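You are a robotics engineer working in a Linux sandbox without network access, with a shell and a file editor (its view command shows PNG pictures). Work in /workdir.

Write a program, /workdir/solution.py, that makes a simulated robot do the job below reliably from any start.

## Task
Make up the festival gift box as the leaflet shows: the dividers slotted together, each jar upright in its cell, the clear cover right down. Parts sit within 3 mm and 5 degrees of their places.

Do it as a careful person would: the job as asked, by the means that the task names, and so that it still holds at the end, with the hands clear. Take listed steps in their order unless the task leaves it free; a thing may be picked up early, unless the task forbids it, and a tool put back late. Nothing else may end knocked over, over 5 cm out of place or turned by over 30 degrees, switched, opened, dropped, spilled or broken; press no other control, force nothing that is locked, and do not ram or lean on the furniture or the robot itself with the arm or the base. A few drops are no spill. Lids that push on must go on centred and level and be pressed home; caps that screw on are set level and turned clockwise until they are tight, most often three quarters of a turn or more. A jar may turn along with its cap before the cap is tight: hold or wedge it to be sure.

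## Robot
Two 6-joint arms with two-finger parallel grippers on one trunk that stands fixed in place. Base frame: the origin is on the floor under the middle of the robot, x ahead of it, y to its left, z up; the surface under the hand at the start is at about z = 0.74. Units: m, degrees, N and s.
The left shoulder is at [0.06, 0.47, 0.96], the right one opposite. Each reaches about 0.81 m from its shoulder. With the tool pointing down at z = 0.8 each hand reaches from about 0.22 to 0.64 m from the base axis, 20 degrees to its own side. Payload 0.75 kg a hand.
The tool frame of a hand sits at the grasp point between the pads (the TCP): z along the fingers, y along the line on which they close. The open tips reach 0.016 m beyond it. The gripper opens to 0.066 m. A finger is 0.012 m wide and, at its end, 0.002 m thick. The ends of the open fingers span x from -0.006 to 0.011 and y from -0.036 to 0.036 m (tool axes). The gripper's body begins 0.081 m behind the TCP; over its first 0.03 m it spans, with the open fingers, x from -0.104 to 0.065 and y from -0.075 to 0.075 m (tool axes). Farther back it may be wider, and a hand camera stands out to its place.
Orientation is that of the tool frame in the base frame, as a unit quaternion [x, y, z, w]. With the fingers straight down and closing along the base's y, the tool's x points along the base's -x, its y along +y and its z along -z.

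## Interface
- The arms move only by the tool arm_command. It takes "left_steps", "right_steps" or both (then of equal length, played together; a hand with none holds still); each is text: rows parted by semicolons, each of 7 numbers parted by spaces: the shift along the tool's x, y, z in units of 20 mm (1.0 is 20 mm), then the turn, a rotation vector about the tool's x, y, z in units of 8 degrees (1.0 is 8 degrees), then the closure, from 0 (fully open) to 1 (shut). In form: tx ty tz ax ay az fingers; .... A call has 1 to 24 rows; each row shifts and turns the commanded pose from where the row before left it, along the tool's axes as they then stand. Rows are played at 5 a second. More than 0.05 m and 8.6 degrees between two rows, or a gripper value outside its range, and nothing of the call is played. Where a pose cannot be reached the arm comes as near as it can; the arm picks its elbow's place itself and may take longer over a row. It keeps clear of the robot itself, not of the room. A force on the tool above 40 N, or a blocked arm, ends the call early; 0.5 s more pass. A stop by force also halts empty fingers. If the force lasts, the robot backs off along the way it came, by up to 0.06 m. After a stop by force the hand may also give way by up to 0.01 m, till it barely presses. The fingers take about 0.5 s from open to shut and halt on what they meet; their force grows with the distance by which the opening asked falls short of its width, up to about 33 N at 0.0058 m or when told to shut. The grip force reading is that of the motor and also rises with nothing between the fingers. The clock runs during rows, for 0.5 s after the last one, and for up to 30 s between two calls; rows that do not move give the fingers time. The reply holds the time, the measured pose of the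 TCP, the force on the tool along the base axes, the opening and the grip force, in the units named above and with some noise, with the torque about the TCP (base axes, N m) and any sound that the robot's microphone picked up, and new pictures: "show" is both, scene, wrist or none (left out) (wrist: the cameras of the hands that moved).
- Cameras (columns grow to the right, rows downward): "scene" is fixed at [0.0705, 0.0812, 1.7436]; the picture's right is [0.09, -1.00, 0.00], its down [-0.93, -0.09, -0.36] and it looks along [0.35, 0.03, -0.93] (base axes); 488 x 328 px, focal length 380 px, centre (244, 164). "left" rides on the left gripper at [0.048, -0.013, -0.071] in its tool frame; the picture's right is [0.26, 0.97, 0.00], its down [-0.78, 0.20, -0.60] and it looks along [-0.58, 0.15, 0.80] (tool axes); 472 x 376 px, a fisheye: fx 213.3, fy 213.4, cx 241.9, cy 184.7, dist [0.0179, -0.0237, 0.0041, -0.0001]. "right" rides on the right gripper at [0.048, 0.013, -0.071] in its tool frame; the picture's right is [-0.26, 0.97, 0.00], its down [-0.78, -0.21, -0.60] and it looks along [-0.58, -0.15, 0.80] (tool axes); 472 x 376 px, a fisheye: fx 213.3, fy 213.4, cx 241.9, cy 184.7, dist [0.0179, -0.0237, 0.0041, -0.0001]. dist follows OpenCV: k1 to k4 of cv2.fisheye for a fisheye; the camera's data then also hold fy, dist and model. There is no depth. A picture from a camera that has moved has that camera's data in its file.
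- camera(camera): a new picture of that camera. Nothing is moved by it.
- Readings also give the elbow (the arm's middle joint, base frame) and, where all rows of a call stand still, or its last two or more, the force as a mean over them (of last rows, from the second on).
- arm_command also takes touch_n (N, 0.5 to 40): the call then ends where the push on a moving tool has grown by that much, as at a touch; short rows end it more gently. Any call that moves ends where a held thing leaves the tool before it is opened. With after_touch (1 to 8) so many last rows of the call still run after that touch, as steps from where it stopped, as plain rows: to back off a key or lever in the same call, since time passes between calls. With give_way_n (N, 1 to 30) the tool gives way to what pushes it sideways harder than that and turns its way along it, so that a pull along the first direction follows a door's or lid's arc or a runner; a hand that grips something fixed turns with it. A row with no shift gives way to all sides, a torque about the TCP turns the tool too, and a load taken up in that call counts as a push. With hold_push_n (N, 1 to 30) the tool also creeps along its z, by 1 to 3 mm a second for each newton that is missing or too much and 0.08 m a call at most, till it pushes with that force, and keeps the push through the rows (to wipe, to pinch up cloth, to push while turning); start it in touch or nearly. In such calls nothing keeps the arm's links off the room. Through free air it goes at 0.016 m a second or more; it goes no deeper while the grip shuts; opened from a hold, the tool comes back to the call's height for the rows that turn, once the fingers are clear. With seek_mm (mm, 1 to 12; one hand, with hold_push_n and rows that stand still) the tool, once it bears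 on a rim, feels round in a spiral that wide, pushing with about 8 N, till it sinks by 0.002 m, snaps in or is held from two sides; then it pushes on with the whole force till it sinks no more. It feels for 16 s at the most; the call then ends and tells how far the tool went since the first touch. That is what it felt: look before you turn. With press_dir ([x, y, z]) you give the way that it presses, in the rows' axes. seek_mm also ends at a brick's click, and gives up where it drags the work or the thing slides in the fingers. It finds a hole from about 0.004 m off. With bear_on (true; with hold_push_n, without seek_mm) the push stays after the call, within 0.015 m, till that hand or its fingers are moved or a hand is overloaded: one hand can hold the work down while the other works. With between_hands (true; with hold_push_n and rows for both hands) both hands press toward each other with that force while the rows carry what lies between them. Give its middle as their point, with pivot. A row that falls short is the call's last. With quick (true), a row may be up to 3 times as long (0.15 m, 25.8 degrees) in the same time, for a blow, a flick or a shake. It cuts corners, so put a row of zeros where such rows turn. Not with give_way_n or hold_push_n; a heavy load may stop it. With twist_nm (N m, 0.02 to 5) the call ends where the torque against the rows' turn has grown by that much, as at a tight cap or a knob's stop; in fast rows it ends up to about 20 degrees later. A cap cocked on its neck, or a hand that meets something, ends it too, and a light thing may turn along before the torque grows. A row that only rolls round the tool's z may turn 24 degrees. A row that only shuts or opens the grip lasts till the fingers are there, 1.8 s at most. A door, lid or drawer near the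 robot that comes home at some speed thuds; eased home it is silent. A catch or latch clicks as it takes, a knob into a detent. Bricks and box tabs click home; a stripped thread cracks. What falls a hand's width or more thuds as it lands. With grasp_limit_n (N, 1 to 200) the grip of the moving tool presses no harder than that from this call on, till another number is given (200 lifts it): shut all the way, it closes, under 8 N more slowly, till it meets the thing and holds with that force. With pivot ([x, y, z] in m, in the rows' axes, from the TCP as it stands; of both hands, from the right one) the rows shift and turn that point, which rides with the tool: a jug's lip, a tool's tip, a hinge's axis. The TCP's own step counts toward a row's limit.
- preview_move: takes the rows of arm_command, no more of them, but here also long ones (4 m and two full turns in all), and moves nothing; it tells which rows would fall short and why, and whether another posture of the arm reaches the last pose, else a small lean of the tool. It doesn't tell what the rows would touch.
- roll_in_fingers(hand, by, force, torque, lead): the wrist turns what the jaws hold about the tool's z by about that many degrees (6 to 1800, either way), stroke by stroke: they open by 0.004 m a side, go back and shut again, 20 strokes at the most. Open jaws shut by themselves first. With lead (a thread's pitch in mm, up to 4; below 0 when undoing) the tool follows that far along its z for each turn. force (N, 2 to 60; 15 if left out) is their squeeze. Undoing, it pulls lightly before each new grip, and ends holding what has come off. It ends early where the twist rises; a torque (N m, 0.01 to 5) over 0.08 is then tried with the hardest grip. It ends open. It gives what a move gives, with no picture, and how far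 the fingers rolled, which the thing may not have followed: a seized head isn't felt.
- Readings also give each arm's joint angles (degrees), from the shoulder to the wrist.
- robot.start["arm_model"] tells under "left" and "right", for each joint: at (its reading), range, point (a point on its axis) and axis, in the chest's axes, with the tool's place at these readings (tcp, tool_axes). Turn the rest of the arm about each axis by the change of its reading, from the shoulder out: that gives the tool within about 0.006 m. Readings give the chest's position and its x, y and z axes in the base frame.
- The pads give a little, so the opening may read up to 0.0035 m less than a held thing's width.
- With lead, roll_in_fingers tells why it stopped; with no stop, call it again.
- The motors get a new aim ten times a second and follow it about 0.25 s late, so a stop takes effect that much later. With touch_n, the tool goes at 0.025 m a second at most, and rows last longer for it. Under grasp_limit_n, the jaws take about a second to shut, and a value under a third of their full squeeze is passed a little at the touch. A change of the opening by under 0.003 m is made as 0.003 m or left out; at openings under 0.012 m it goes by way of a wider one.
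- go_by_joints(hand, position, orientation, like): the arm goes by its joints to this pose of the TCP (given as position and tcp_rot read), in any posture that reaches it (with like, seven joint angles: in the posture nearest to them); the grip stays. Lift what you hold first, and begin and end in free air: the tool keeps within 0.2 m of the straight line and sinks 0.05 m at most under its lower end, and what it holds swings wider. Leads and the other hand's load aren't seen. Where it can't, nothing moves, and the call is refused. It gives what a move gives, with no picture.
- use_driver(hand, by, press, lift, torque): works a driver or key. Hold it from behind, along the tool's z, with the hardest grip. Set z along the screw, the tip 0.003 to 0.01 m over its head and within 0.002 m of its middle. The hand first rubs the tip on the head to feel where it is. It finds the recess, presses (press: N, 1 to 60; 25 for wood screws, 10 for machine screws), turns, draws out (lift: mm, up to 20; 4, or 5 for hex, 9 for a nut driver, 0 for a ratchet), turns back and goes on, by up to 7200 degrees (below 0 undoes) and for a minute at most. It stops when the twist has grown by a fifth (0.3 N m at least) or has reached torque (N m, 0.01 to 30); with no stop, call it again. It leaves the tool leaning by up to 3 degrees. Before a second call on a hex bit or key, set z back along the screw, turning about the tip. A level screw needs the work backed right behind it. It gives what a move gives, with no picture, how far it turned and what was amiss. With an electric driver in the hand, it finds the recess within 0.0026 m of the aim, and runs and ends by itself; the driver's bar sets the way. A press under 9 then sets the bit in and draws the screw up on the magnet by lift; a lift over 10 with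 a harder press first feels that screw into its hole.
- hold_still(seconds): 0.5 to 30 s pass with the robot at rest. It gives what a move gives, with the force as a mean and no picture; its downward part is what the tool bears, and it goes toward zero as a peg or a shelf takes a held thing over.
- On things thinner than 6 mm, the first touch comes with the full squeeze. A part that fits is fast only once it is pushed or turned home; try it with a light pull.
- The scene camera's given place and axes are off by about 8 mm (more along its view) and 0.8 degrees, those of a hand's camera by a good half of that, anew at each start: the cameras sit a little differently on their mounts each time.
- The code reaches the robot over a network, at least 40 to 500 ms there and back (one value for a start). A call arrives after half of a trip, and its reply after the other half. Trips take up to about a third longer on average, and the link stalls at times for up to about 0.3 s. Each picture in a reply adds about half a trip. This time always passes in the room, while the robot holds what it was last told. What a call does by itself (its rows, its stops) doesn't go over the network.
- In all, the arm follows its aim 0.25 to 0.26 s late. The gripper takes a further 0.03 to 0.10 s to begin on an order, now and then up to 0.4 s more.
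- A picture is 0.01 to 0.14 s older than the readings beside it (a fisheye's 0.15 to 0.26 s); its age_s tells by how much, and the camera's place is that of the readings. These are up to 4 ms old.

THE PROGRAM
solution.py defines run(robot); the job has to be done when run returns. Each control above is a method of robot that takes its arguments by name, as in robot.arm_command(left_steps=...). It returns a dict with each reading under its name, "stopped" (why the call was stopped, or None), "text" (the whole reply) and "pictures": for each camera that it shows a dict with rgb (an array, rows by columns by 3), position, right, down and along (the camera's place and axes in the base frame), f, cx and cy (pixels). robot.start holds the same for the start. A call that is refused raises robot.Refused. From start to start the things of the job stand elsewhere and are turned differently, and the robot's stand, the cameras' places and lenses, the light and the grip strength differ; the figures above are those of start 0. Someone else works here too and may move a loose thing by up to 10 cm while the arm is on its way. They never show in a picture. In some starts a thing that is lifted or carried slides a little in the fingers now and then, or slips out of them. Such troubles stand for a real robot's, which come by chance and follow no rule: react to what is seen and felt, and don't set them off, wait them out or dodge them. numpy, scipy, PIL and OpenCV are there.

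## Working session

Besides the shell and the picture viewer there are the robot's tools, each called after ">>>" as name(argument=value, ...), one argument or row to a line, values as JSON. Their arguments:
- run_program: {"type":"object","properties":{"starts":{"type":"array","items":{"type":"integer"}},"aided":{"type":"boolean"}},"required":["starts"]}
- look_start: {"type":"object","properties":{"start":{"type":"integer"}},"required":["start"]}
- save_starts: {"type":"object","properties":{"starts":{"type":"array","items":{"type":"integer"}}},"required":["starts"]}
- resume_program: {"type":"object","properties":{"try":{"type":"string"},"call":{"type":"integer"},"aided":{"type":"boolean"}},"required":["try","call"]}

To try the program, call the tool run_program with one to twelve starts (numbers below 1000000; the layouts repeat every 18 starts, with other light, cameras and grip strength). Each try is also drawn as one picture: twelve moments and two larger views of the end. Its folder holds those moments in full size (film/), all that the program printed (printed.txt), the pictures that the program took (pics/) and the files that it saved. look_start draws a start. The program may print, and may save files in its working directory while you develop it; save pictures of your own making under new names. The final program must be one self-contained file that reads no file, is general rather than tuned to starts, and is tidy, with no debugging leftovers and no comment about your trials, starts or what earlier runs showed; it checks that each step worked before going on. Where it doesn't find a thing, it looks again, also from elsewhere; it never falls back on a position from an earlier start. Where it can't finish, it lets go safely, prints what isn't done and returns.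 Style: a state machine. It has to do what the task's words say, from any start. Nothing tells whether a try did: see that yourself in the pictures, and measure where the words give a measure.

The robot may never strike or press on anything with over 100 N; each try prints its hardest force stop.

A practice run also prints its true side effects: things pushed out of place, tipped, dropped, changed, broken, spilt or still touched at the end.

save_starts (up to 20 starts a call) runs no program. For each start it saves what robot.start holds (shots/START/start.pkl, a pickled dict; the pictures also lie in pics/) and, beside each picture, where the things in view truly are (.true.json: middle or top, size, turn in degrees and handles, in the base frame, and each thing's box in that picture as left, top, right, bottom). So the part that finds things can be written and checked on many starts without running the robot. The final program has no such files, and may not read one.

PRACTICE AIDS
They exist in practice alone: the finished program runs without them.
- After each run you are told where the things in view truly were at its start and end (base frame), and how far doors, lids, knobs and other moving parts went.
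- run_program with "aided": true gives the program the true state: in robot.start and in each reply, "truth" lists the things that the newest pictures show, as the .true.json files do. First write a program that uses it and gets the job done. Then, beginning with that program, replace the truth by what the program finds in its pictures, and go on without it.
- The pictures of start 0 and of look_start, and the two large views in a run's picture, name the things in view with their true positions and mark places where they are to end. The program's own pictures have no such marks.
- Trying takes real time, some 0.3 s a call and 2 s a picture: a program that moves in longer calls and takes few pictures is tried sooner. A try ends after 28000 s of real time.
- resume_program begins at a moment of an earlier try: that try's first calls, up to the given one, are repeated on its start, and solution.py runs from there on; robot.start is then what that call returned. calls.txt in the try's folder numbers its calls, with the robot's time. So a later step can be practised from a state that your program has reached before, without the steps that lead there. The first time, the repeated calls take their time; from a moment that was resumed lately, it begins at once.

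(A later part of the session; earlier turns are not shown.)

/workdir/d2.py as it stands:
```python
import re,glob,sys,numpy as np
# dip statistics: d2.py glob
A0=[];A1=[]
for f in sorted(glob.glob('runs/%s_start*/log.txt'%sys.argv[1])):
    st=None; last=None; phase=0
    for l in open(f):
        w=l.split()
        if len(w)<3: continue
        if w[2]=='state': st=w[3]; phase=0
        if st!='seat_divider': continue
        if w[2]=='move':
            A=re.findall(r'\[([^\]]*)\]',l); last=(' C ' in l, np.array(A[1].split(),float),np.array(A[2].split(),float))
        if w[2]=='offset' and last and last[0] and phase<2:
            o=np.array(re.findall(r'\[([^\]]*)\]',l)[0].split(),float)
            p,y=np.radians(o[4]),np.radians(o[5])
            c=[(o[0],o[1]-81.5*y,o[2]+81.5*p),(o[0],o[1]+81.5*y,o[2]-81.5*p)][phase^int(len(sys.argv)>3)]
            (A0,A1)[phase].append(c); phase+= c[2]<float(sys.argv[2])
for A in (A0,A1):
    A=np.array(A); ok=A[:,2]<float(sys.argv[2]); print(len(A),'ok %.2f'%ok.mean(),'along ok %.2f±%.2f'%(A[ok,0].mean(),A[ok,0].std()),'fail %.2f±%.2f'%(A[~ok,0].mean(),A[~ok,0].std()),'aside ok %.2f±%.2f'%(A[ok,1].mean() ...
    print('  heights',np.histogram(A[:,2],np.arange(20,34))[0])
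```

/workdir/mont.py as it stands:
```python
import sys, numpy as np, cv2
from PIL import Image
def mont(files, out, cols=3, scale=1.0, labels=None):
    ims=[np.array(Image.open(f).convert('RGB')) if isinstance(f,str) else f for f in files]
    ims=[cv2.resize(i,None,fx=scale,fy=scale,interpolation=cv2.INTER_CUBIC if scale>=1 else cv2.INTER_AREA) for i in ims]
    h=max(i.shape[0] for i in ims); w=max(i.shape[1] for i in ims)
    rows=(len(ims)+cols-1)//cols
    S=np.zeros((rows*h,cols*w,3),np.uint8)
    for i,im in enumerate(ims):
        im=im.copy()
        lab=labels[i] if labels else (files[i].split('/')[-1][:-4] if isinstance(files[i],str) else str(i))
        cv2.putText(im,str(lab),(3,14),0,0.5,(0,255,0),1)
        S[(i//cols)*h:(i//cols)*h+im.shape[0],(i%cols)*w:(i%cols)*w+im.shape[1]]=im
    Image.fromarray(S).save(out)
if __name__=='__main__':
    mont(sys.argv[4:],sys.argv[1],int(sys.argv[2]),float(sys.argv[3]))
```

>>> run_program(
  starts=[6,15,16,23,31,38,50,59,77,104],
  aided=true,
)

```text
start 6: the program ran to its end; ended at 1083 s after 592 calls; force stops 0; side effects: none; picture: runs/019_start6/film.png
truly, at the start (base frame, m): gift box middle [0.498, 0.037, 0.757], turned -17.0 degrees; card divider middle [0.284, -0.246, 0.764], turned -89.0 degrees; card divider middle [0.319, -0.245, 0.764], turned -89.0 degrees; card divider middle [0.354, -0.245, 0.764], turned -89.0 degrees; card divider middle [0.389, -0.244, 0.764], turned -89.0 degrees; aloo sev jar middle [0.426, 0.3, 0.77], turned -115.0 degrees; ratlami sev jar middle [0.494, 0.368, 0.77], turned -78.0 degrees; aloo sev jar middle [0.358, 0.368, 0.77], turned -91.0 degrees; ratlami sev jar middle [0.358, 0.232, 0.77], turned -104.0 degrees; gathiya jar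 middle [0.494, 0.232, 0.77], turned -67.0 degrees; ratlami sev jar middle [0.494, 0.3, 0.77], turned -80.0 degrees; aloo sev jar middle [0.358, 0.3, 0.77], turned -93.0 degrees; ratlami sev jar middle [0.426, 0.232, 0.77], turned -106.0 degrees; aloo sev jar middle [0.426, 0.368, 0.77], turned -69.0 degrees; clear cover middle [0.507, -0.243, 0.789], turned -89.0 degrees; divider board middle [0.434, -0.244, 0.749], turned -89.0 degrees
truly, at the end (base frame, m): gift box middle [0.357, 0.043, 0.757], turned 1.0 degrees; card divider middle [0.357, 0.07, 0.759], turned -179.0 degrees; card divider middle [0.358, 0.017, 0.759], turned -179.0 degrees; card divider middle [0.331, 0.042, 0.759], turned -89.0 degrees; card divider middle [0.384, 0.044, 0.759], turned -89.0 degrees; aloo sev jar middle [0.411, -0.008, 0.771], turned -113.0 degrees; ratlami sev jar middle [0.356, 0.096, 0.771], turned -76.0 degrees; aloo sev jar middle [0.303, 0.095, 0.771], turned -61.0 degrees; ratlami sev jar middle [0.358, -0.007, 0.771], turned -109.0 degrees; gathiya jar middle [0.357, 0.044, 0.771], turned -69.0 degrees; ratlami sev jar middle [0.304, 0.042, 0.771], turned -82.0 degrees; aloo sev jar middle [0.305, -0.01, 0.771], turned -97.0 degrees; ratlami sev jar middle [0.41, 0.044, 0.771], turned -106.0 degrees; aloo sev jar middle [0.408, 0.097, 0.771], turned -47.0 degrees; clear cover middle [0.357, 0.043, 0.784], turned -89.0 degrees; jar tray middle [0.426, 0.3, 0.746], turned -90.0 degrees
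Setback: the divider does not enter its groove
Setback: the divider has slid out of its groove
Setback: a thing is not where it was
Setback: a thing is not where it was
Setback: the box is not where it was
Setback: the box is not where it was
Setback: the right arm was stopped: stopped in row 13 (right hand): the held thing left the tool; the commanded pose is now the measured one
The gift box is made up.
real 1455 cpu 172

start 15: the program ran to its end; ended at 1339 s after 715 calls; force stops 0; side effects: none; picture: runs/019_start15/film.png
truly, at the start (base frame, m): gift box middle [0.517, 0.046, 0.757], turned -86.0 degrees; card divider middle [0.335, -0.219, 0.764], turned -95.0 degrees; card divider middle [0.369, -0.222, 0.764], turned -95.0 degrees; card divider middle [0.404, -0.224, 0.764], turned -95.0 degrees; card divider middle [0.439, -0.227, 0.764], turned -95.0 degrees; aloo sev jar middle [0.466, 0.291, 0.77], turned -118.0 degrees; ratlami sev jar middle [0.538, 0.354, 0.77], turned -81.0 degrees; aloo sev jar middle [0.402, 0.363, 0.77], turned -94.0 degrees; ratlami sev jar middle [0.394, 0.227, 0.77], turned -107.0 degrees; gathiya jar middle [0.53, 0.219, 0.77], turned -70.0 degrees; ratlami sev jar middle [0.534, 0.287, 0.77], turned -83.0 degrees; aloo sev jar middle [0.398, 0.295, 0.77], turned -96.0 degrees; ratlami sev jar middle [0.462, 0.223, 0.77], turned -109.0 degrees; aloo sev jar middle [0.47, 0.359, 0.77], turned -72.0 degrees; clear cover middle [0.557, -0.237, 0.789], turned -95.0 degrees; divider board middle [0.484, -0.231, 0.749], turned -95.0 degrees
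truly, at the end (base frame, m): gift box middle [0.4, 0.035, 0.757], turned -86.0 degrees; card divider middle [0.398, 0.061, 0.759], turned -176.0 degrees; card divider middle [0.402, 0.008, 0.759], turned -176.0 degrees; card divider middle [0.374, 0.033, 0.759], turned -86.0 degrees; card divider middle [0.426, 0.036, 0.759], turned -86.0 degrees; aloo sev jar middle [0.457, -0.015, 0.771], turned -115.0 degrees; ratlami sev jar middle [0.397, 0.087, 0.771], turned -75.0 degrees; aloo sev jar middle [0.343, 0.084, 0.771], turned -98.0 degrees; ratlami sev jar middle [0.404, -0.018, 0.771], turned -103.0 degrees; gathiya jar middle [0.4, 0.034, 0.771], turned -74.0 degrees; ratlami sev jar middle [0.348, 0.03, 0.771], turned -170.0 degrees; aloo sev jar middle [0.351, -0.023, 0.771], turned -101.0 degrees; ratlami sev jar middle [0.454, 0.038, 0.771], turned -114.0 degrees; aloo sev jar middle [0.449, 0.091, 0.771], turned -69.0 degrees; clear cover middle [0.4, 0.035, 0.784], turned -86.0 degrees; jar tray middle [0.466, 0.291, 0.746], turned -93.0 degrees
Setback: the divider does not enter its groove
Setback: the divider does not enter its groove
Setback: the divider has slid out of its groove
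Setback: the divider does not enter its groove
Setback: the divider does not enter its groove
Setback: a thing is not where it was
Setback: a thing is not where it was
Setback: a thing is not where it was
The gift box is made up.
real 1711 cpu 116

start 16: the program ran to its end; ended at 866 s after 450 calls; force stops 0; side effects: none; picture: runs/019_start16/film.png
truly, at the start (base frame, m): gift box middle [0.495, 0.09, 0.757], turned -21.0 degrees; card divider middle [0.277, -0.181, 0.764], turned -86.0 degrees; card divider middle [0.312, -0.179, 0.764], turned -86.0 degrees; card divider middle [0.347, -0.176, 0.764], turned -86.0 degrees; card divider middle [0.382, -0.174, 0.764], turned -86.0 degrees; aloo sev jar middle [0.389, 0.353, 0.77], turned -113.0 degrees; ratlami sev jar middle [0.455, 0.422, 0.77], turned -76.0 degrees; aloo sev jar middle [0.319, 0.419, 0.77], turned -89.0 degrees; ratlami sev jar middle [0.323, 0.283, 0.77], turned -102.0 degrees; gathiya jar middle [0.459, 0.287, 0.77], turned -65.0 degrees; ratlami sev jar middle [0.457, 0.354, 0.77], turned -78.0 degrees; aloo sev jar middle [0.321, 0.351, 0.77], turned -91.0 degrees; ratlami sev jar middle [0.391, 0.285, 0.77], turned -104.0 degrees; aloo sev jar middle [0.387, 0.421, 0.77], turned -67.0 degrees; clear cover middle [0.525, -0.238, 0.788], turned 90.0 degrees; jar tray middle [0.389, 0.353, 0.746], turned -88.0 degrees
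truly, at the end (base frame, m): gift box middle [0.35, 0.042, 0.757], turned 6.0 degrees; card divider middle [0.348, 0.069, 0.759], turned -174.0 degrees; card divider middle [0.353, 0.016, 0.759], turned -174.0 degrees; card divider middle [0.324, 0.039, 0.759], turned -84.0 degrees; card divider middle [0.376, 0.045, 0.759], turned -84.0 degrees; aloo sev jar middle [0.408, -0.005, 0.771], turned -113.0 degrees; ratlami sev jar middle [0.344, 0.096, 0.771], turned -78.0 degrees; aloo sev jar middle [0.291, 0.09, 0.771], turned -88.0 degrees; ratlami sev jar middle [0.354, -0.01, 0.771], turned -105.0 degrees; gathiya jar middle [0.35, 0.042, 0.771], turned -70.0 degrees; ratlami sev jar middle [0.297, 0.038, 0.771], turned -81.0 degrees; aloo sev jar middle [0.303, -0.016, 0.771], turned -96.0 degrees; ratlami sev jar middle [0.402, 0.048, 0.771], turned -104.0 degrees; aloo sev jar middle [0.397, 0.101, 0.771], turned -69.0 degrees; clear cover middle [0.35, 0.042, 0.784], turned 96.0 degrees; jar tray middle [0.389, 0.353, 0.746], turned -88.0 degrees
The gift box is made up.
real 1055 cpu 77

start 23: the program ran to its end; ended at 998 s after 582 calls; force stops 0; side effects: none; picture: runs/019_start23/film.png
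truly, at the start (base frame, m): gift box middle [0.544, 0.041, 0.757], turned -20.0 degrees; card divider middle [0.33, -0.202, 0.764], turned -90.0 degrees; card divider middle [0.365, -0.202, 0.764], turned -90.0 degrees; card divider middle [0.4, -0.202, 0.764], turned -90.0 degrees; card divider middle [0.435, -0.203, 0.764], turned -90.0 degrees; aloo sev jar middle [0.452, 0.296, 0.77], turned -118.0 degrees; ratlami sev jar middle [0.524, 0.36, 0.77], turned -81.0 degrees; aloo sev jar middle [0.388, 0.368, 0.77], turned -94.0 degrees; ratlami sev jar middle [0.366, 0.241, 0.77], turned -7.0 degrees; gathiya jar middle [0.516, 0.224, 0.77], turned -70.0 degrees; ratlami sev jar middle [0.52, 0.292, 0.77], turned -83.0 degrees; aloo sev jar middle [0.384, 0.3, 0.77], turned -96.0 degrees; ratlami sev jar middle [0.448, 0.228, 0.77], turned -109.0 degrees; aloo sev jar middle [0.456, 0.364, 0.77], turned -72.0 degrees; clear cover middle [0.571, -0.201, 0.789], turned -176.0 degrees; jar tray middle [0.452, 0.296, 0.746], turned -93.0 degrees
truly, at the end (base frame, m): gift box middle [0.41, 0.043, 0.757], turned 6.0 degrees; card divider middle [0.407, 0.069, 0.759], turned -174.0 degrees; card divider middle [0.412, 0.016, 0.759], turned -174.0 degrees; card divider middle [0.384, 0.041, 0.759], turned -84.0 degrees; card divider middle [0.436, 0.045, 0.759], turned -84.0 degrees; aloo sev jar middle [0.468, -0.004, 0.771], turned -114.0 degrees; ratlami sev jar middle [0.404, 0.097, 0.771], turned -77.0 degrees; aloo sev jar middle [0.352, 0.091, 0.771], turned -96.0 degrees; ratlami sev jar middle [0.462, 0.048, 0.771], turned 0.0 degrees; gathiya jar middle [0.409, 0.044, 0.771], turned -72.0 degrees; ratlami sev jar middle [0.357, 0.039, 0.771], turned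 -73.0 degrees; aloo sev jar middle [0.361, -0.015, 0.771], turned -98.0 degrees; ratlami sev jar middle [0.414, -0.009, 0.771], turned -111.0 degrees; aloo sev jar middle [0.458, 0.102, 0.771], turned -76.0 degrees; clear cover middle [0.41, 0.044, 0.784], turned -174.0 degrees; jar tray middle [0.452, 0.296, 0.746], turned -93.0 degrees
Setback: the divider was not right down
Setback: the left arm was stopped: stopped in row 6 (left hand): the held thing left the tool; the commanded pose is now the measured one
Setback: the left arm was stopped: stopped in row 6 (left hand): the held thing left the tool; the commanded pose is now the measured one
Setback: a thing is not where it was
The gift box is made up.
real 1266 cpu 106

start 31: the program ran to its end; ended at 907 s after 477 calls; force stops 0; side effects: none; picture: runs/019_start31/film.png
truly, at the start (base frame, m): gift box middle [0.456, 0.04, 0.757], turned -90.0 degrees; card divider middle [0.283, -0.182, 0.764], turned -92.0 degrees; card divider middle [0.318, -0.183, 0.764], turned -92.0 degrees; card divider middle [0.353, -0.184, 0.764], turned -92.0 degrees; card divider middle [0.388, -0.185, 0.764], turned -92.0 degrees; aloo sev jar middle [0.424, 0.279, 0.77], turned -114.0 degrees; ratlami sev jar middle [0.491, 0.347, 0.77], turned -77.0 degrees; aloo sev jar middle [0.355, 0.346, 0.77], turned -90.0 degrees; ratlami sev jar middle [0.356, 0.21, 0.77], turned -103.0 degrees; gathiya jar middle [0.492, 0.211, 0.77], turned -66.0 degrees; ratlami sev jar middle [0.492, 0.279, 0.77], turned -79.0 degrees; aloo sev jar middle [0.356, 0.278, 0.77], turned -92.0 degrees; ratlami sev jar middle [0.424, 0.211, 0.77], turned -105.0 degrees; aloo sev jar middle [0.423, 0.347, 0.77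], turned -68.0 degrees; clear cover middle [0.506, -0.189, 0.789], turned -92.0 degrees; divider board middle [0.433, -0.187, 0.749], turned -92.0 degrees
truly, at the end (base frame, m): gift box middle [0.349, 0.028, 0.757], turned -90.0 degrees; card divider middle [0.35, 0.054, 0.759], turned 180.0 degrees; card divider middle [0.349, 0.001, 0.759], turned 180.0 degrees; card divider middle [0.323, 0.028, 0.759], turned -90.0 degrees; card divider middle [0.376, 0.028, 0.759], turned -90.0 degrees; aloo sev jar middle [0.403, -0.026, 0.771], turned -113.0 degrees; ratlami sev jar middle [0.349, 0.081, 0.771], turned -77.0 degrees; aloo sev jar middle [0.296, 0.081, 0.771], turned -93.0 degrees; ratlami sev jar middle [0.349, -0.026, 0.771], turned -108.0 degrees; gathiya jar middle [0.349, 0.027, 0.771], turned -71.0 degrees; ratlami sev jar middle [0.296, 0.027, 0.771], turned -80.0 degrees; aloo sev jar middle [0.295, -0.026, 0.771], turned -95.0 degrees; ratlami sev jar middle [0.402, 0.026, 0.771], turned -105.0 degrees; aloo sev jar middle [0.402, 0.079, 0.771], turned -65.0 degrees; clear cover middle [0.349, 0.028, 0.784], turned -90.0 degrees; jar tray middle [0.424, 0.279, 0.746], turned -89.0 degrees
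The gift box is made up.
real 1128 cpu 80

start 38: the program ran to its end; ended at 806 s after 514 calls; force stops 0; side effects: none; picture: runs/019_start38/film.png
truly, at the start (base frame, m): gift box middle [0.484, 0.145, 0.757], turned 1.0 degrees; card divider middle [0.278, -0.116, 0.764], turned -89.0 degrees; card divider middle [0.313, -0.116, 0.764], turned -89.0 degrees; card divider middle [0.348, -0.115, 0.764], turned -89.0 degrees; card divider middle [0.383, -0.115, 0.764], turned -89.0 degrees; aloo sev jar middle [0.403, 0.383, 0.77], turned -114.0 degrees; ratlami sev jar middle [0.469, 0.452, 0.77], turned -77.0 degrees; aloo sev jar middle [0.333, 0.45, 0.77], turned -90.0 degrees; ratlami sev jar middle [0.336, 0.314, 0.77], turned -103.0 degrees; gathiya jar middle [0.472, 0.316, 0.77], turned -66.0 degrees; ratlami sev jar middle [0.471, 0.384, 0.77], turned -79.0 degrees; aloo sev jar middle [0.335, 0.382, 0.77], turned -92.0 degrees; ratlami sev jar middle [0.404, 0.315, 0.77], turned -105.0 degrees; aloo sev jar middle [0.401, 0.451, 0.77], turned -68.0 degrees; clear cover middle [0.519, -0.199, 0.788], turned -169.0 degrees; divider board middle [0.428, -0.114, 0.749], turned -89.0 degrees
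truly, at the end (base frame, m): gift box middle [0.35, 0.091, 0.757], turned 5.0 degrees; card divider middle [0.348, 0.118, 0.759], turned 5.0 degrees; card divider middle [0.352, 0.065, 0.759], turned -175.0 degrees; card divider middle [0.323, 0.089, 0.759], turned -86.0 degrees; card divider middle [0.376, 0.093, 0.759], turned -86.0 degrees; aloo sev jar middle [0.407, 0.043, 0.771], turned -111.0 degrees; ratlami sev jar middle [0.345, 0.145, 0.771], turned -74.0 degrees; aloo sev jar middle [0.292, 0.14, 0.771], turned -87.0 degrees; ratlami sev jar middle [0.355, 0.039, 0.771], turned -104.0 degrees; gathiya jar middle [0.349, 0.092, 0.771], turned -67.0 degrees; ratlami sev jar middle [0.297, 0.088, 0.771], turned -78.0 degrees; aloo sev jar middle [0.301, 0.034, 0.771], turned -96.0 degrees; ratlami sev jar middle [0.404, 0.096, 0.771], turned -102.0 degrees; aloo sev jar middle [0.398, 0.149, 0.771], turned -66.0 degrees; clear cover middle [0.35, 0.092, 0.784], turned -175.0 degrees; jar tray middle [0.403, 0.383, 0.746], turned -89.0 degrees
Setback: the divider does not enter its groove
The gift box is made up.
real 1051 cpu 87

start 50: the program ran to its end; ended at 1056 s after 512 calls; force stops 0; side effects: none; picture: runs/019_start50/film.png
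truly, at the start (base frame, m): gift box middle [0.493, 0.009, 0.757], turned -91.0 degrees; card divider middle [0.268, -0.236, 0.764], turned -86.0 degrees; card divider middle [0.302, -0.233, 0.764], turned -86.0 degrees; card divider middle [0.337, -0.231, 0.764], turned -86.0 degrees; card divider middle [0.372, -0.228, 0.764], turned -86.0 degrees; aloo sev jar middle [0.402, 0.293, 0.77], turned -115.0 degrees; ratlami sev jar middle [0.471, 0.361, 0.77], turned -78.0 degrees; aloo sev jar middle [0.335, 0.361, 0.77], turned -91.0 degrees; ratlami sev jar middle [0.334, 0.225, 0.77], turned -104.0 degrees; gathiya jar middle [0.469, 0.213, 0.77], turned -82.0 degrees; ratlami sev jar middle [0.47, 0.293, 0.77], turned -80.0 degrees; aloo sev jar middle [0.334, 0.293, 0.77], turned -93.0 degrees; ratlami sev jar middle [0.402, 0.225, 0.77], turned -106.0 degrees; aloo sev jar middle [0.403, 0.361, 0.77], turned -69.0 degrees; clear cover middle [0.54, -0.306, 0.787], turned 88.0 degrees; jar tray middle [0.402, 0.293, 0.746], turned -90.0 degrees
truly, at the end (base frame, m): gift box middle [0.332, 0.036, 0.757], turned -90.0 degrees; card divider middle [0.332, 0.063, 0.759], turned -180.0 degrees; card divider middle [0.332, 0.01, 0.759], turned -180.0 degrees; card divider middle [0.306, 0.036, 0.759], turned -90.0 degrees; card divider middle [0.358, 0.036, 0.759], turned -90.0 degrees; aloo sev jar middle [0.384, -0.016, 0.771], turned -113.0 degrees; ratlami sev jar middle [0.332, 0.089, 0.771], turned -78.0 degrees; aloo sev jar middle [0.278, 0.089, 0.771], turned -95.0 degrees; ratlami sev jar middle [0.332, -0.017, 0.771], turned -107.0 degrees; gathiya jar middle [0.331, 0.037, 0.771], turned -85.0 degrees; ratlami sev jar middle [0.279, 0.036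, 0.771], turned -82.0 degrees; aloo sev jar middle [0.278, -0.017, 0.771], turned -95.0 degrees; ratlami sev jar middle [0.384, 0.037, 0.771], turned -105.0 degrees; aloo sev jar middle [0.384, 0.09, 0.771], turned -67.0 degrees; clear cover middle [0.332, 0.037, 0.784], turned 90.0 degrees; jar tray middle [0.403, 0.293, 0.746], turned -90.0 degrees
Setback: a thing is not where it was
Setback: the divider does not enter its groove
Setback: the divider does not enter its groove
The gift box is made up.
real 1327 cpu 87

start 59: the program ran to its end; ended at 843 s after 529 calls; force stops 0; side effects: none; picture: runs/019_start59/film.png
truly, at the start (base frame, m): gift box middle [0.544, 0.041, 0.757], turned -20.0 degrees; card divider middle [0.33, -0.202, 0.764], turned -90.0 degrees; card divider middle [0.365, -0.202, 0.764], turned -90.0 degrees; card divider middle [0.4, -0.202, 0.764], turned -90.0 degrees; card divider middle [0.435, -0.203, 0.764], turned -90.0 degrees; aloo sev jar middle [0.452, 0.296, 0.77], turned -118.0 degrees; ratlami sev jar middle [0.524, 0.36, 0.77], turned -81.0 degrees; aloo sev jar middle [0.388, 0.368, 0.77], turned -94.0 degrees; ratlami sev jar middle [0.366, 0.241, 0.77], turned -7.0 degrees; gathiya jar middle [0.516, 0.224, 0.77], turned -70.0 degrees; ratlami sev jar middle [0.52, 0.292, 0.77], turned -83.0 degrees; aloo sev jar middle [0.384, 0.3, 0.77], turned -96.0 degrees; ratlami sev jar middle [0.448, 0.228, 0.77], turned -109.0 degrees; aloo sev jar middle [0.456, 0.364, 0.77], turned -72.0 degrees; clear cover middle [0.571, -0.201, 0.789], turned -176.0 degrees; jar tray middle [0.452, 0.296, 0.746], turned -93.0 degrees
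truly, at the end (base frame, m): gift box middle [0.413, 0.05, 0.757], turned 6.0 degrees; card divider middle [0.41, 0.076, 0.759], turned -174.0 degrees; card divider middle [0.416, 0.023, 0.759], turned -174.0 degrees; card divider middle [0.387, 0.047, 0.759], turned -84.0 degrees; card divider middle [0.44, 0.053, 0.759], turned -84.0 degrees; aloo sev jar middle [0.471, 0.002, 0.771], turned -113.0 degrees; ratlami sev jar middle [0.408, 0.103, 0.771], turned -77.0 degrees; aloo sev jar middle [0.355, 0.098, 0.771], turned -95.0 degrees; ratlami sev jar middle [0.466, 0.054, 0.771], turned 1.0 degrees; gathiya jar middle [0.413, 0.05, 0.771], turned -73.0 degrees; ratlami sev jar middle [0.361, 0.045, 0.771], turned -81.0 degrees; aloo sev jar middle [0.365, -0.008, 0.771], turned -97.0 degrees; ratlami sev jar middle [0.419, -0.002, 0.771], turned -106.0 degrees; aloo sev jar middle [0.46, 0.109, 0.771], turned -77.0 degrees; clear cover middle [0.414, 0.05, 0.784], turned -174.0 degrees; jar tray middle [0.452, 0.296, 0.746], turned -93.0 degrees
Setback: the divider has slid out of its groove
Setback: a thing is not where it was
The gift box is made up.
real 1118 cpu 88

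start 77: the program ran to its end; ended at 892 s after 473 calls; force stops 0; side effects: none; picture: runs/019_start77/film.png
truly, at the start (base frame, m): gift box middle [0.544, 0.041, 0.757], turned -20.0 degrees; card divider middle [0.33, -0.202, 0.764], turned -90.0 degrees; card divider middle [0.365, -0.202, 0.764], turned -90.0 degrees; card divider middle [0.4, -0.202, 0.764], turned -90.0 degrees; card divider middle [0.435, -0.203, 0.764], turned -90.0 degrees; aloo sev jar middle [0.452, 0.296, 0.77], turned -118.0 degrees; ratlami sev jar middle [0.524, 0.36, 0.77], turned -81.0 degrees; aloo sev jar middle [0.388, 0.368, 0.77], turned -94.0 degrees; ratlami sev jar middle [0.366, 0.241, 0.77], turned -7.0 degrees; gathiya jar middle [0.516, 0.224, 0.77], turned -70.0 degrees; ratlami sev jar middle [0.52, 0.292, 0.77], turned -83.0 degrees; aloo sev jar middle [0.384, 0.3, 0.77], turned -96.0 degrees; ratlami sev jar middle [0.448, 0.228, 0.77], turned -109.0 degrees; aloo sev jar middle [0.456, 0.364, 0.77], turned -72.0 degrees; clear cover middle [0.571, -0.201, 0.789], turned -176.0 degrees; jar tray middle [0.452, 0.296, 0.746], turned -93.0 degrees
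truly, at the end (base frame, m): gift box middle [0.412, 0.034, 0.757], turned 6.0 degrees; card divider middle [0.409, 0.06, 0.759], turned -174.0 degrees; card divider middle [0.415, 0.007, 0.759], turned -174.0 degrees; card divider middle [0.386, 0.031, 0.759], turned -84.0 degrees; card divider middle [0.438, 0.037, 0.759], turned -84.0 degrees; aloo sev jar middle [0.47, -0.013, 0.771], turned -123.0 degrees; ratlami sev jar middle [0.406, 0.087, 0.771], turned -76.0 degrees; aloo sev jar middle [0.354, 0.08, 0.771], turned -95.0 degrees; ratlami sev jar middle [0.465, 0.039, 0.771], turned 1.0 degrees; gathiya jar middle [0.413, 0.035, 0.771], turned -71.0 degrees; ratlami sev jar middle [0.358, 0.029, 0.771], turned -80.0 degrees; aloo sev jar middle [0.365, -0.024, 0.771], turned -97.0 degrees; ratlami sev jar middle [0.418, -0.018, 0.771], turned -106.0 degrees; aloo sev jar middle [0.459, 0.093, 0.771], turned -76.0 degrees; clear cover middle [0.412, 0.035, 0.784], turned -174.0 degrees; jar tray middle [0.452, 0.296, 0.746], turned -93.0 degrees
The gift box is made up.
real 1083 cpu 81

start 104: the program ran to its end; ended at 833 s after 516 calls; force stops 0; side effects: none; picture: runs/019_start104/film.png
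truly, at the start (base frame, m): gift box middle [0.493, 0.009, 0.757], turned -91.0 degrees; card divider middle [0.268, -0.236, 0.764], turned -86.0 degrees; card divider middle [0.302, -0.233, 0.764], turned -86.0 degrees; card divider middle [0.337, -0.231, 0.764], turned -86.0 degrees; card divider middle [0.372, -0.228, 0.764], turned -86.0 degrees; aloo sev jar middle [0.402, 0.293, 0.77], turned -115.0 degrees; ratlami sev jar middle [0.471, 0.361, 0.77], turned -78.0 degrees; aloo sev jar middle [0.335, 0.361, 0.77], turned -91.0 degrees; ratlami sev jar middle [0.334, 0.225, 0.77], turned -104.0 degrees; gathiya jar middle [0.469, 0.213, 0.77], turned -82.0 degrees; ratlami sev jar middle [0.47, 0.293, 0.77], turned -80.0 degrees; aloo sev jar middle [0.334, 0.293, 0.77], turned -93.0 degrees; ratlami sev jar middle [0.402, 0.225, 0.77], turned -106.0 degrees; aloo sev jar middle [0.403, 0.361, 0.77], turned -69.0 degrees; clear cover middle [0.54, -0.306, 0.787], turned 88.0 degrees; jar tray middle [0.402, 0.293, 0.746], turned -90.0 degrees
truly, at the end (base frame, m): gift box middle [0.336, 0.049, 0.757], turned -91.0 degrees; card divider middle [0.337, 0.076, 0.759], turned 179.0 degrees; card divider middle [0.336, 0.023, 0.759], turned 179.0 degrees; card divider middle [0.31, 0.05, 0.759], turned -91.0 degrees; card divider middle [0.363, 0.049, 0.759], turned -91.0 degrees; aloo sev jar middle [0.389, -0.005, 0.771], turned -114.0 degrees; ratlami sev jar middle [0.337, 0.103, 0.771], turned -79.0 degrees; aloo sev jar middle [0.285, 0.105, 0.771], turned -95.0 degrees; ratlami sev jar middle [0.335, -0.003, 0.771], turned -107.0 degrees; gathiya jar middle [0.337, 0.049, 0.771], turned -86.0 degrees; ratlami sev jar middle [0.283, 0.051, 0.771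], turned -83.0 degrees; aloo sev jar middle [0.282, -0.003, 0.771], turned -96.0 degrees; ratlami sev jar middle [0.389, 0.049, 0.771], turned -107.0 degrees; aloo sev jar middle [0.39, 0.102, 0.771], turned -67.0 degrees; clear cover middle [0.337, 0.05, 0.784], turned 89.0 degrees; jar tray middle [0.402, 0.293, 0.746], turned -90.0 degrees
Setback: the divider does not enter its groove
Setback: the divider does not enter its groove
The gift box is made up.
real 1091 cpu 86
```

```bash
cd /workdir && ls runs/019_start15 && python3 d2.py 019 28.2; for r in runs/019_start*; do echo $r; grep -n "TROUBLE\|DROPPED\|UNSEEN" $r/log.txt | cut -c1-110 | cut -d: -f2- | tr '\n' '|'; echo; done
```

```text
calls.txt
film
film.png
log.txt
moves.pkl
pics
printed.txt
rec.pkl
solution.py
57 ok 0.95 along ok 0.55±1.06 fail 1.09±0.37 aside ok -0.06±0.53 fail 0.46±0.39
  heights [ 4  1  3 14 13  5 12  2  3  0  0  0  0]
92 ok 0.52 along ok -0.01±0.67 fail 0.65±0.73 aside ok -0.16±0.57 fail 1.07±1.44
  heights [ 0  1  4  8  9  4  9  9 23 18  3  0  0]
runs/019_start104
111 197 TROUBLE the divider does not enter its groove|142 235 TROUBLE the divider does not enter its groove|
runs/019_start15
84 181 TROUBLE the divider does not enter its groove|154 294 TROUBLE the divider does not enter its groove|178 331 TROUBLE the divider has slid out of its groove|218 394 TROUBLE the divider does not enter its groove|257 456 TROUBLE the divider does not enter its groove|285 526 TROUBLE a thing is not where it was|291 541 TROUBLE a thing is not where it was|544 998 TROUBLE a thing is not where it was|
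runs/019_start16

runs/019_start23
150 265 TROUBLE the divider was not right down|300 499 TROUBLE the left arm was stopped: stopped in row 6 (left hand): the held thing left the tool; the |304 504 DROPPED|379 635 TROUBLE the left arm was stopped: stopped in row 6 (left hand): the held thing left the tool; the |383 641 DROPPED|553 946 TROUBLE a thing is not where it was|
runs/019_start31

runs/019_start38
73 133 TROUBLE the divider does not enter its groove|
runs/019_start50
18 60 TROUBLE a thing is not where it was|82 196 TROUBLE the divider does not enter its groove|121 264 TROUBLE the divider does not enter its groove|
runs/019_start59
67 133 TROUBLE the divider has slid out of its groove|164 263 UNSEEN|252 391 UNSEEN|256 397 UNSEEN|258 400 UNSEEN|440 691 TROUBLE a thing is not where it was|
runs/019_start6
126 257 TROUBLE the divider does not enter its groove|222 425 TROUBLE the divider has slid out of its groove|279 518 TROUBLE a thing is not where it was|379 692 TROUBLE a thing is not where it was|447 815 TROUBLE the box is not where it was|450 821 TROUBLE the box is not where it was|558 1018 TROUBLE the right arm was stopped: stopped in row 13 (right hand): the held thing left the tool;|562 1023 DROPPED|
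runs/019_start77
```

```bash
cd /workdir && sed -n 483,520p src/60_job.py; cat src/25_plan.py; cat dv.py
```

```text
        return self.seat_divider

    def seat_divider(self):
        """Dips one lower corner into its groove, then the other, and lowers the divider."""
        load = self.load
        self.hover(by_corners((0, 0, DEPTH + 35), (0, DEPTH + 35)), 5)
        self.hover(by_corners((0.7, 0, DEPTH + 8), (0, DEPTH + 14)), 1.5)
        for end in (0, 1):
            for aside in (0, 0, 0.7, -0.7, 0):
                over, under = ([by_corners((0.7, aside, DEPTH + up), (aside, DEPTH + 10 + up)) for up in (3, -5.5)],
                               [by_corners((-0.5, 0, DEPTH - 7), (aside, DEPTH + up)) for up in (3, -6)])[end]
                load.arm.reach(self.goal(over), within=0.8, step=6, free=not end)
                along, _, height = shifts(self.nudge(under), DIVIDER_CORNERS)[end]
                if along > 2.3:
                    raise Trouble("the divider has slid out of its groove")
                if height < DEPTH - 3:
                    break
            else:
                raise Trouble("the divider does not enter its groove")
        for height in (HEIGHT / 2 + 3, HEIGHT / 2 - 6, 0.5):
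            along, aside, _ = self.offset()[:3, 3] / MM
            along, aside = along - np.clip(along + 0.5, -0.4, 1.5), aside - np.clip(aside / 2, -0.5, 0.5)
            highest = shifts(self.nudge(pose(np.array([along, aside, height]) * MM)), DIVIDER_CORNERS)[:, 2].max()
            if highest > DEPTH - 1:
                raise Trouble("the divider rests on the rim")
            if highest > height + 6:
                break  # It binds in the hand; between open fingers it slides down its grooves.
        self.unchecked = load
        self.release(14)
        return self.check_divider

    def see_divider(self, view, load):
        """The offset from its seat of a divider in the box, which is right down or caught on the slots or the rim."""
        if self.see_box(view) is None:
            return None
        heights = ((0, 0), (HEIGHT / 2, HEIGHT / 2), (5, DEPTH), (DEPTH, 5), (DEPTH, DEPTH))
        guesses = [self.box @ load.seat @ by_corners((0, 0, near), (0, far)) for near, far in heights]
        model = Screened(load.model, self.box_solid(), inv(camera_of(view)) @ self.box)


# ---------------------------------------------------------------- searching the table from above

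CELL = 2.5 * MM
PLAN_X, PLAN_Y = np.arange(0.15, 0.78, CELL), np.arange(-0.56, 0.60, CELL)


def plan(view, camera, image, height):
    """The image as it lies on the level plane that many mm over the table, and where that plane is seen."""
    x, y = np.meshgrid(PLAN_X, PLAN_Y, indexing="ij")
    pixels = view.pixels(apply(inv(camera), np.stack([x, y, np.full_like(x, TABLE_Z + height * MM)], -1)))
    seen = view.sample(view.open, pixels)
    return view.sample(image, pixels) * seen, seen


def footprint(view, camera, image, heights):
    """1 where the image is set at all of these heights, -1 where it is clear at any, 0 where unseen."""
    plans = [plan(view, camera, image, height) for height in heights]
    return np.min([value for value, _ in plans], 0) - np.max([seen - value for value, seen in plans], 0)


def search(evidence, shape, size, yaws):
    """Score (1 at best) and level pose at which shape(x, y), in mm and within size, suits the evidence best."""
    axis = np.arange(-int(size * MM / CELL), int(size * MM / CELL) + 1) * CELL / MM
    x, y = np.meshgrid(axis, axis, indexing="ij")
    best = (-9.0, None)
    for yaw in yaws:
        c, s = np.cos(yaw), np.sin(yaw)
        kernel = shape(c * x + s * y, c * y - s * x).astype(np.float32)
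        kernel /= 2 * np.where(kernel > 0, kernel[kernel > 0].sum(), -kernel[kernel < 0].sum())
        _, score, _, (j, i) = cv2.minMaxLoc(cv2.filter2D(evidence, -1, kernel, borderType=cv2.BORDER_CONSTANT))
        if score > best[0]:
            best = (score, flat(PLAN_X[i], PLAN_Y[j], TABLE_Z, yaw))
    return best
from lib import *
import pickle,json,time,glob
from PIL import Image
from mont import mont
np.set_printoptions(suppress=True,precision=2,linewidth=170)
def big(v,sc=2): return cv2.resize(v.rgb.astype(np.uint8),None,fx=sc,fy=sc,interpolation=cv2.INTER_CUBIC)
def dots(im,px,col,sc=2,r=1):
    for q in (px+0.5)*sc-0.5:
        if np.abs(q).max()<1e4: cv2.circle(im,(int(round(q[0]*16)),int(round(q[1]*16))),int(r*12),col,-1,cv2.LINE_AA,4)
    return im
def show(v,fits,sc=2):
    im=big(v,sc)
    for f in fits if isinstance(fits,(list,tuple)) else [fits]:
        px=v.pixels(apply(f.pose,f.matches.points)); g=np.abs(f.errors)<0.8
        dots(im,px[g],(0,255,0),sc); dots(im,px[~g],(0,128,255),sc)
    return im
def truth(start,name):
    T={}
    for c in ['scene','left','right']:
        for t in json.load(open(f'/workdir/shots/{start%18}/pics/000_{c}.true.json'))['things']:
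            if name in t['name']: T[tuple(t['centre'])]=t
    return [T[k] for k in sorted(T)]
class Fake:
    def __init__(s,start): s.start=start
def load(st): return pickle.load(open(f'/workdir/shots/{st}/start.pkl','rb'))
import lib
NOTES=[]
lib.note=lambda *a: NOTES.append(a)
U6=np.repeat([MM,DEG],3)
def xyy(t): return np.r_[t[:3,3]/MM,yaw_of(t)/DEG].round(1)
def tpose(st,name,k=0):
    t=truth(st,name)[k]; return flat(*t['centre'][:2],0.74,t['yaw']*DEG)
def rec(run): return pickle.load(open(f'/workdir/runs/{run}/rec.pkl','rb'))
def pic_file(run,call,side):
    if call==0: return f'/workdir/runs/{run}/pics/000_{side}.png'
    calls=[int(l.split()[0]) for l in open(f'/workdir/runs/{run}/calls.txt') if 'camera' in l]
    files=sorted((f for f in glob.glob(f'/workdir/runs/{run}/pics/*.png') if '/000_' not in f),key=lambda f:int(f.split('/')[-1].split('_')[0]))
    return files[calls.index(call)]
def view_of(run,r):
    p=dict(r['meta']); p['rgb']=np.array(Image.open(pic_file(run,r['call'],r['side'])).convert('RGB')); return View(p,r['white'])
def show_rec(run,rs,sc=2):
    v=view_of(run,rs[0]); im=big(v,sc)
    for r in rs:
        px=v.pixels(apply(r['pose'],r['points'])); g=np.abs(r['errs'])<0.8
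        dots(im,px[g],(0,255,0) if r['kind']!='held' else (0,255,255),sc); dots(im,px[~g],(0,64,255),sc)
    return im
```

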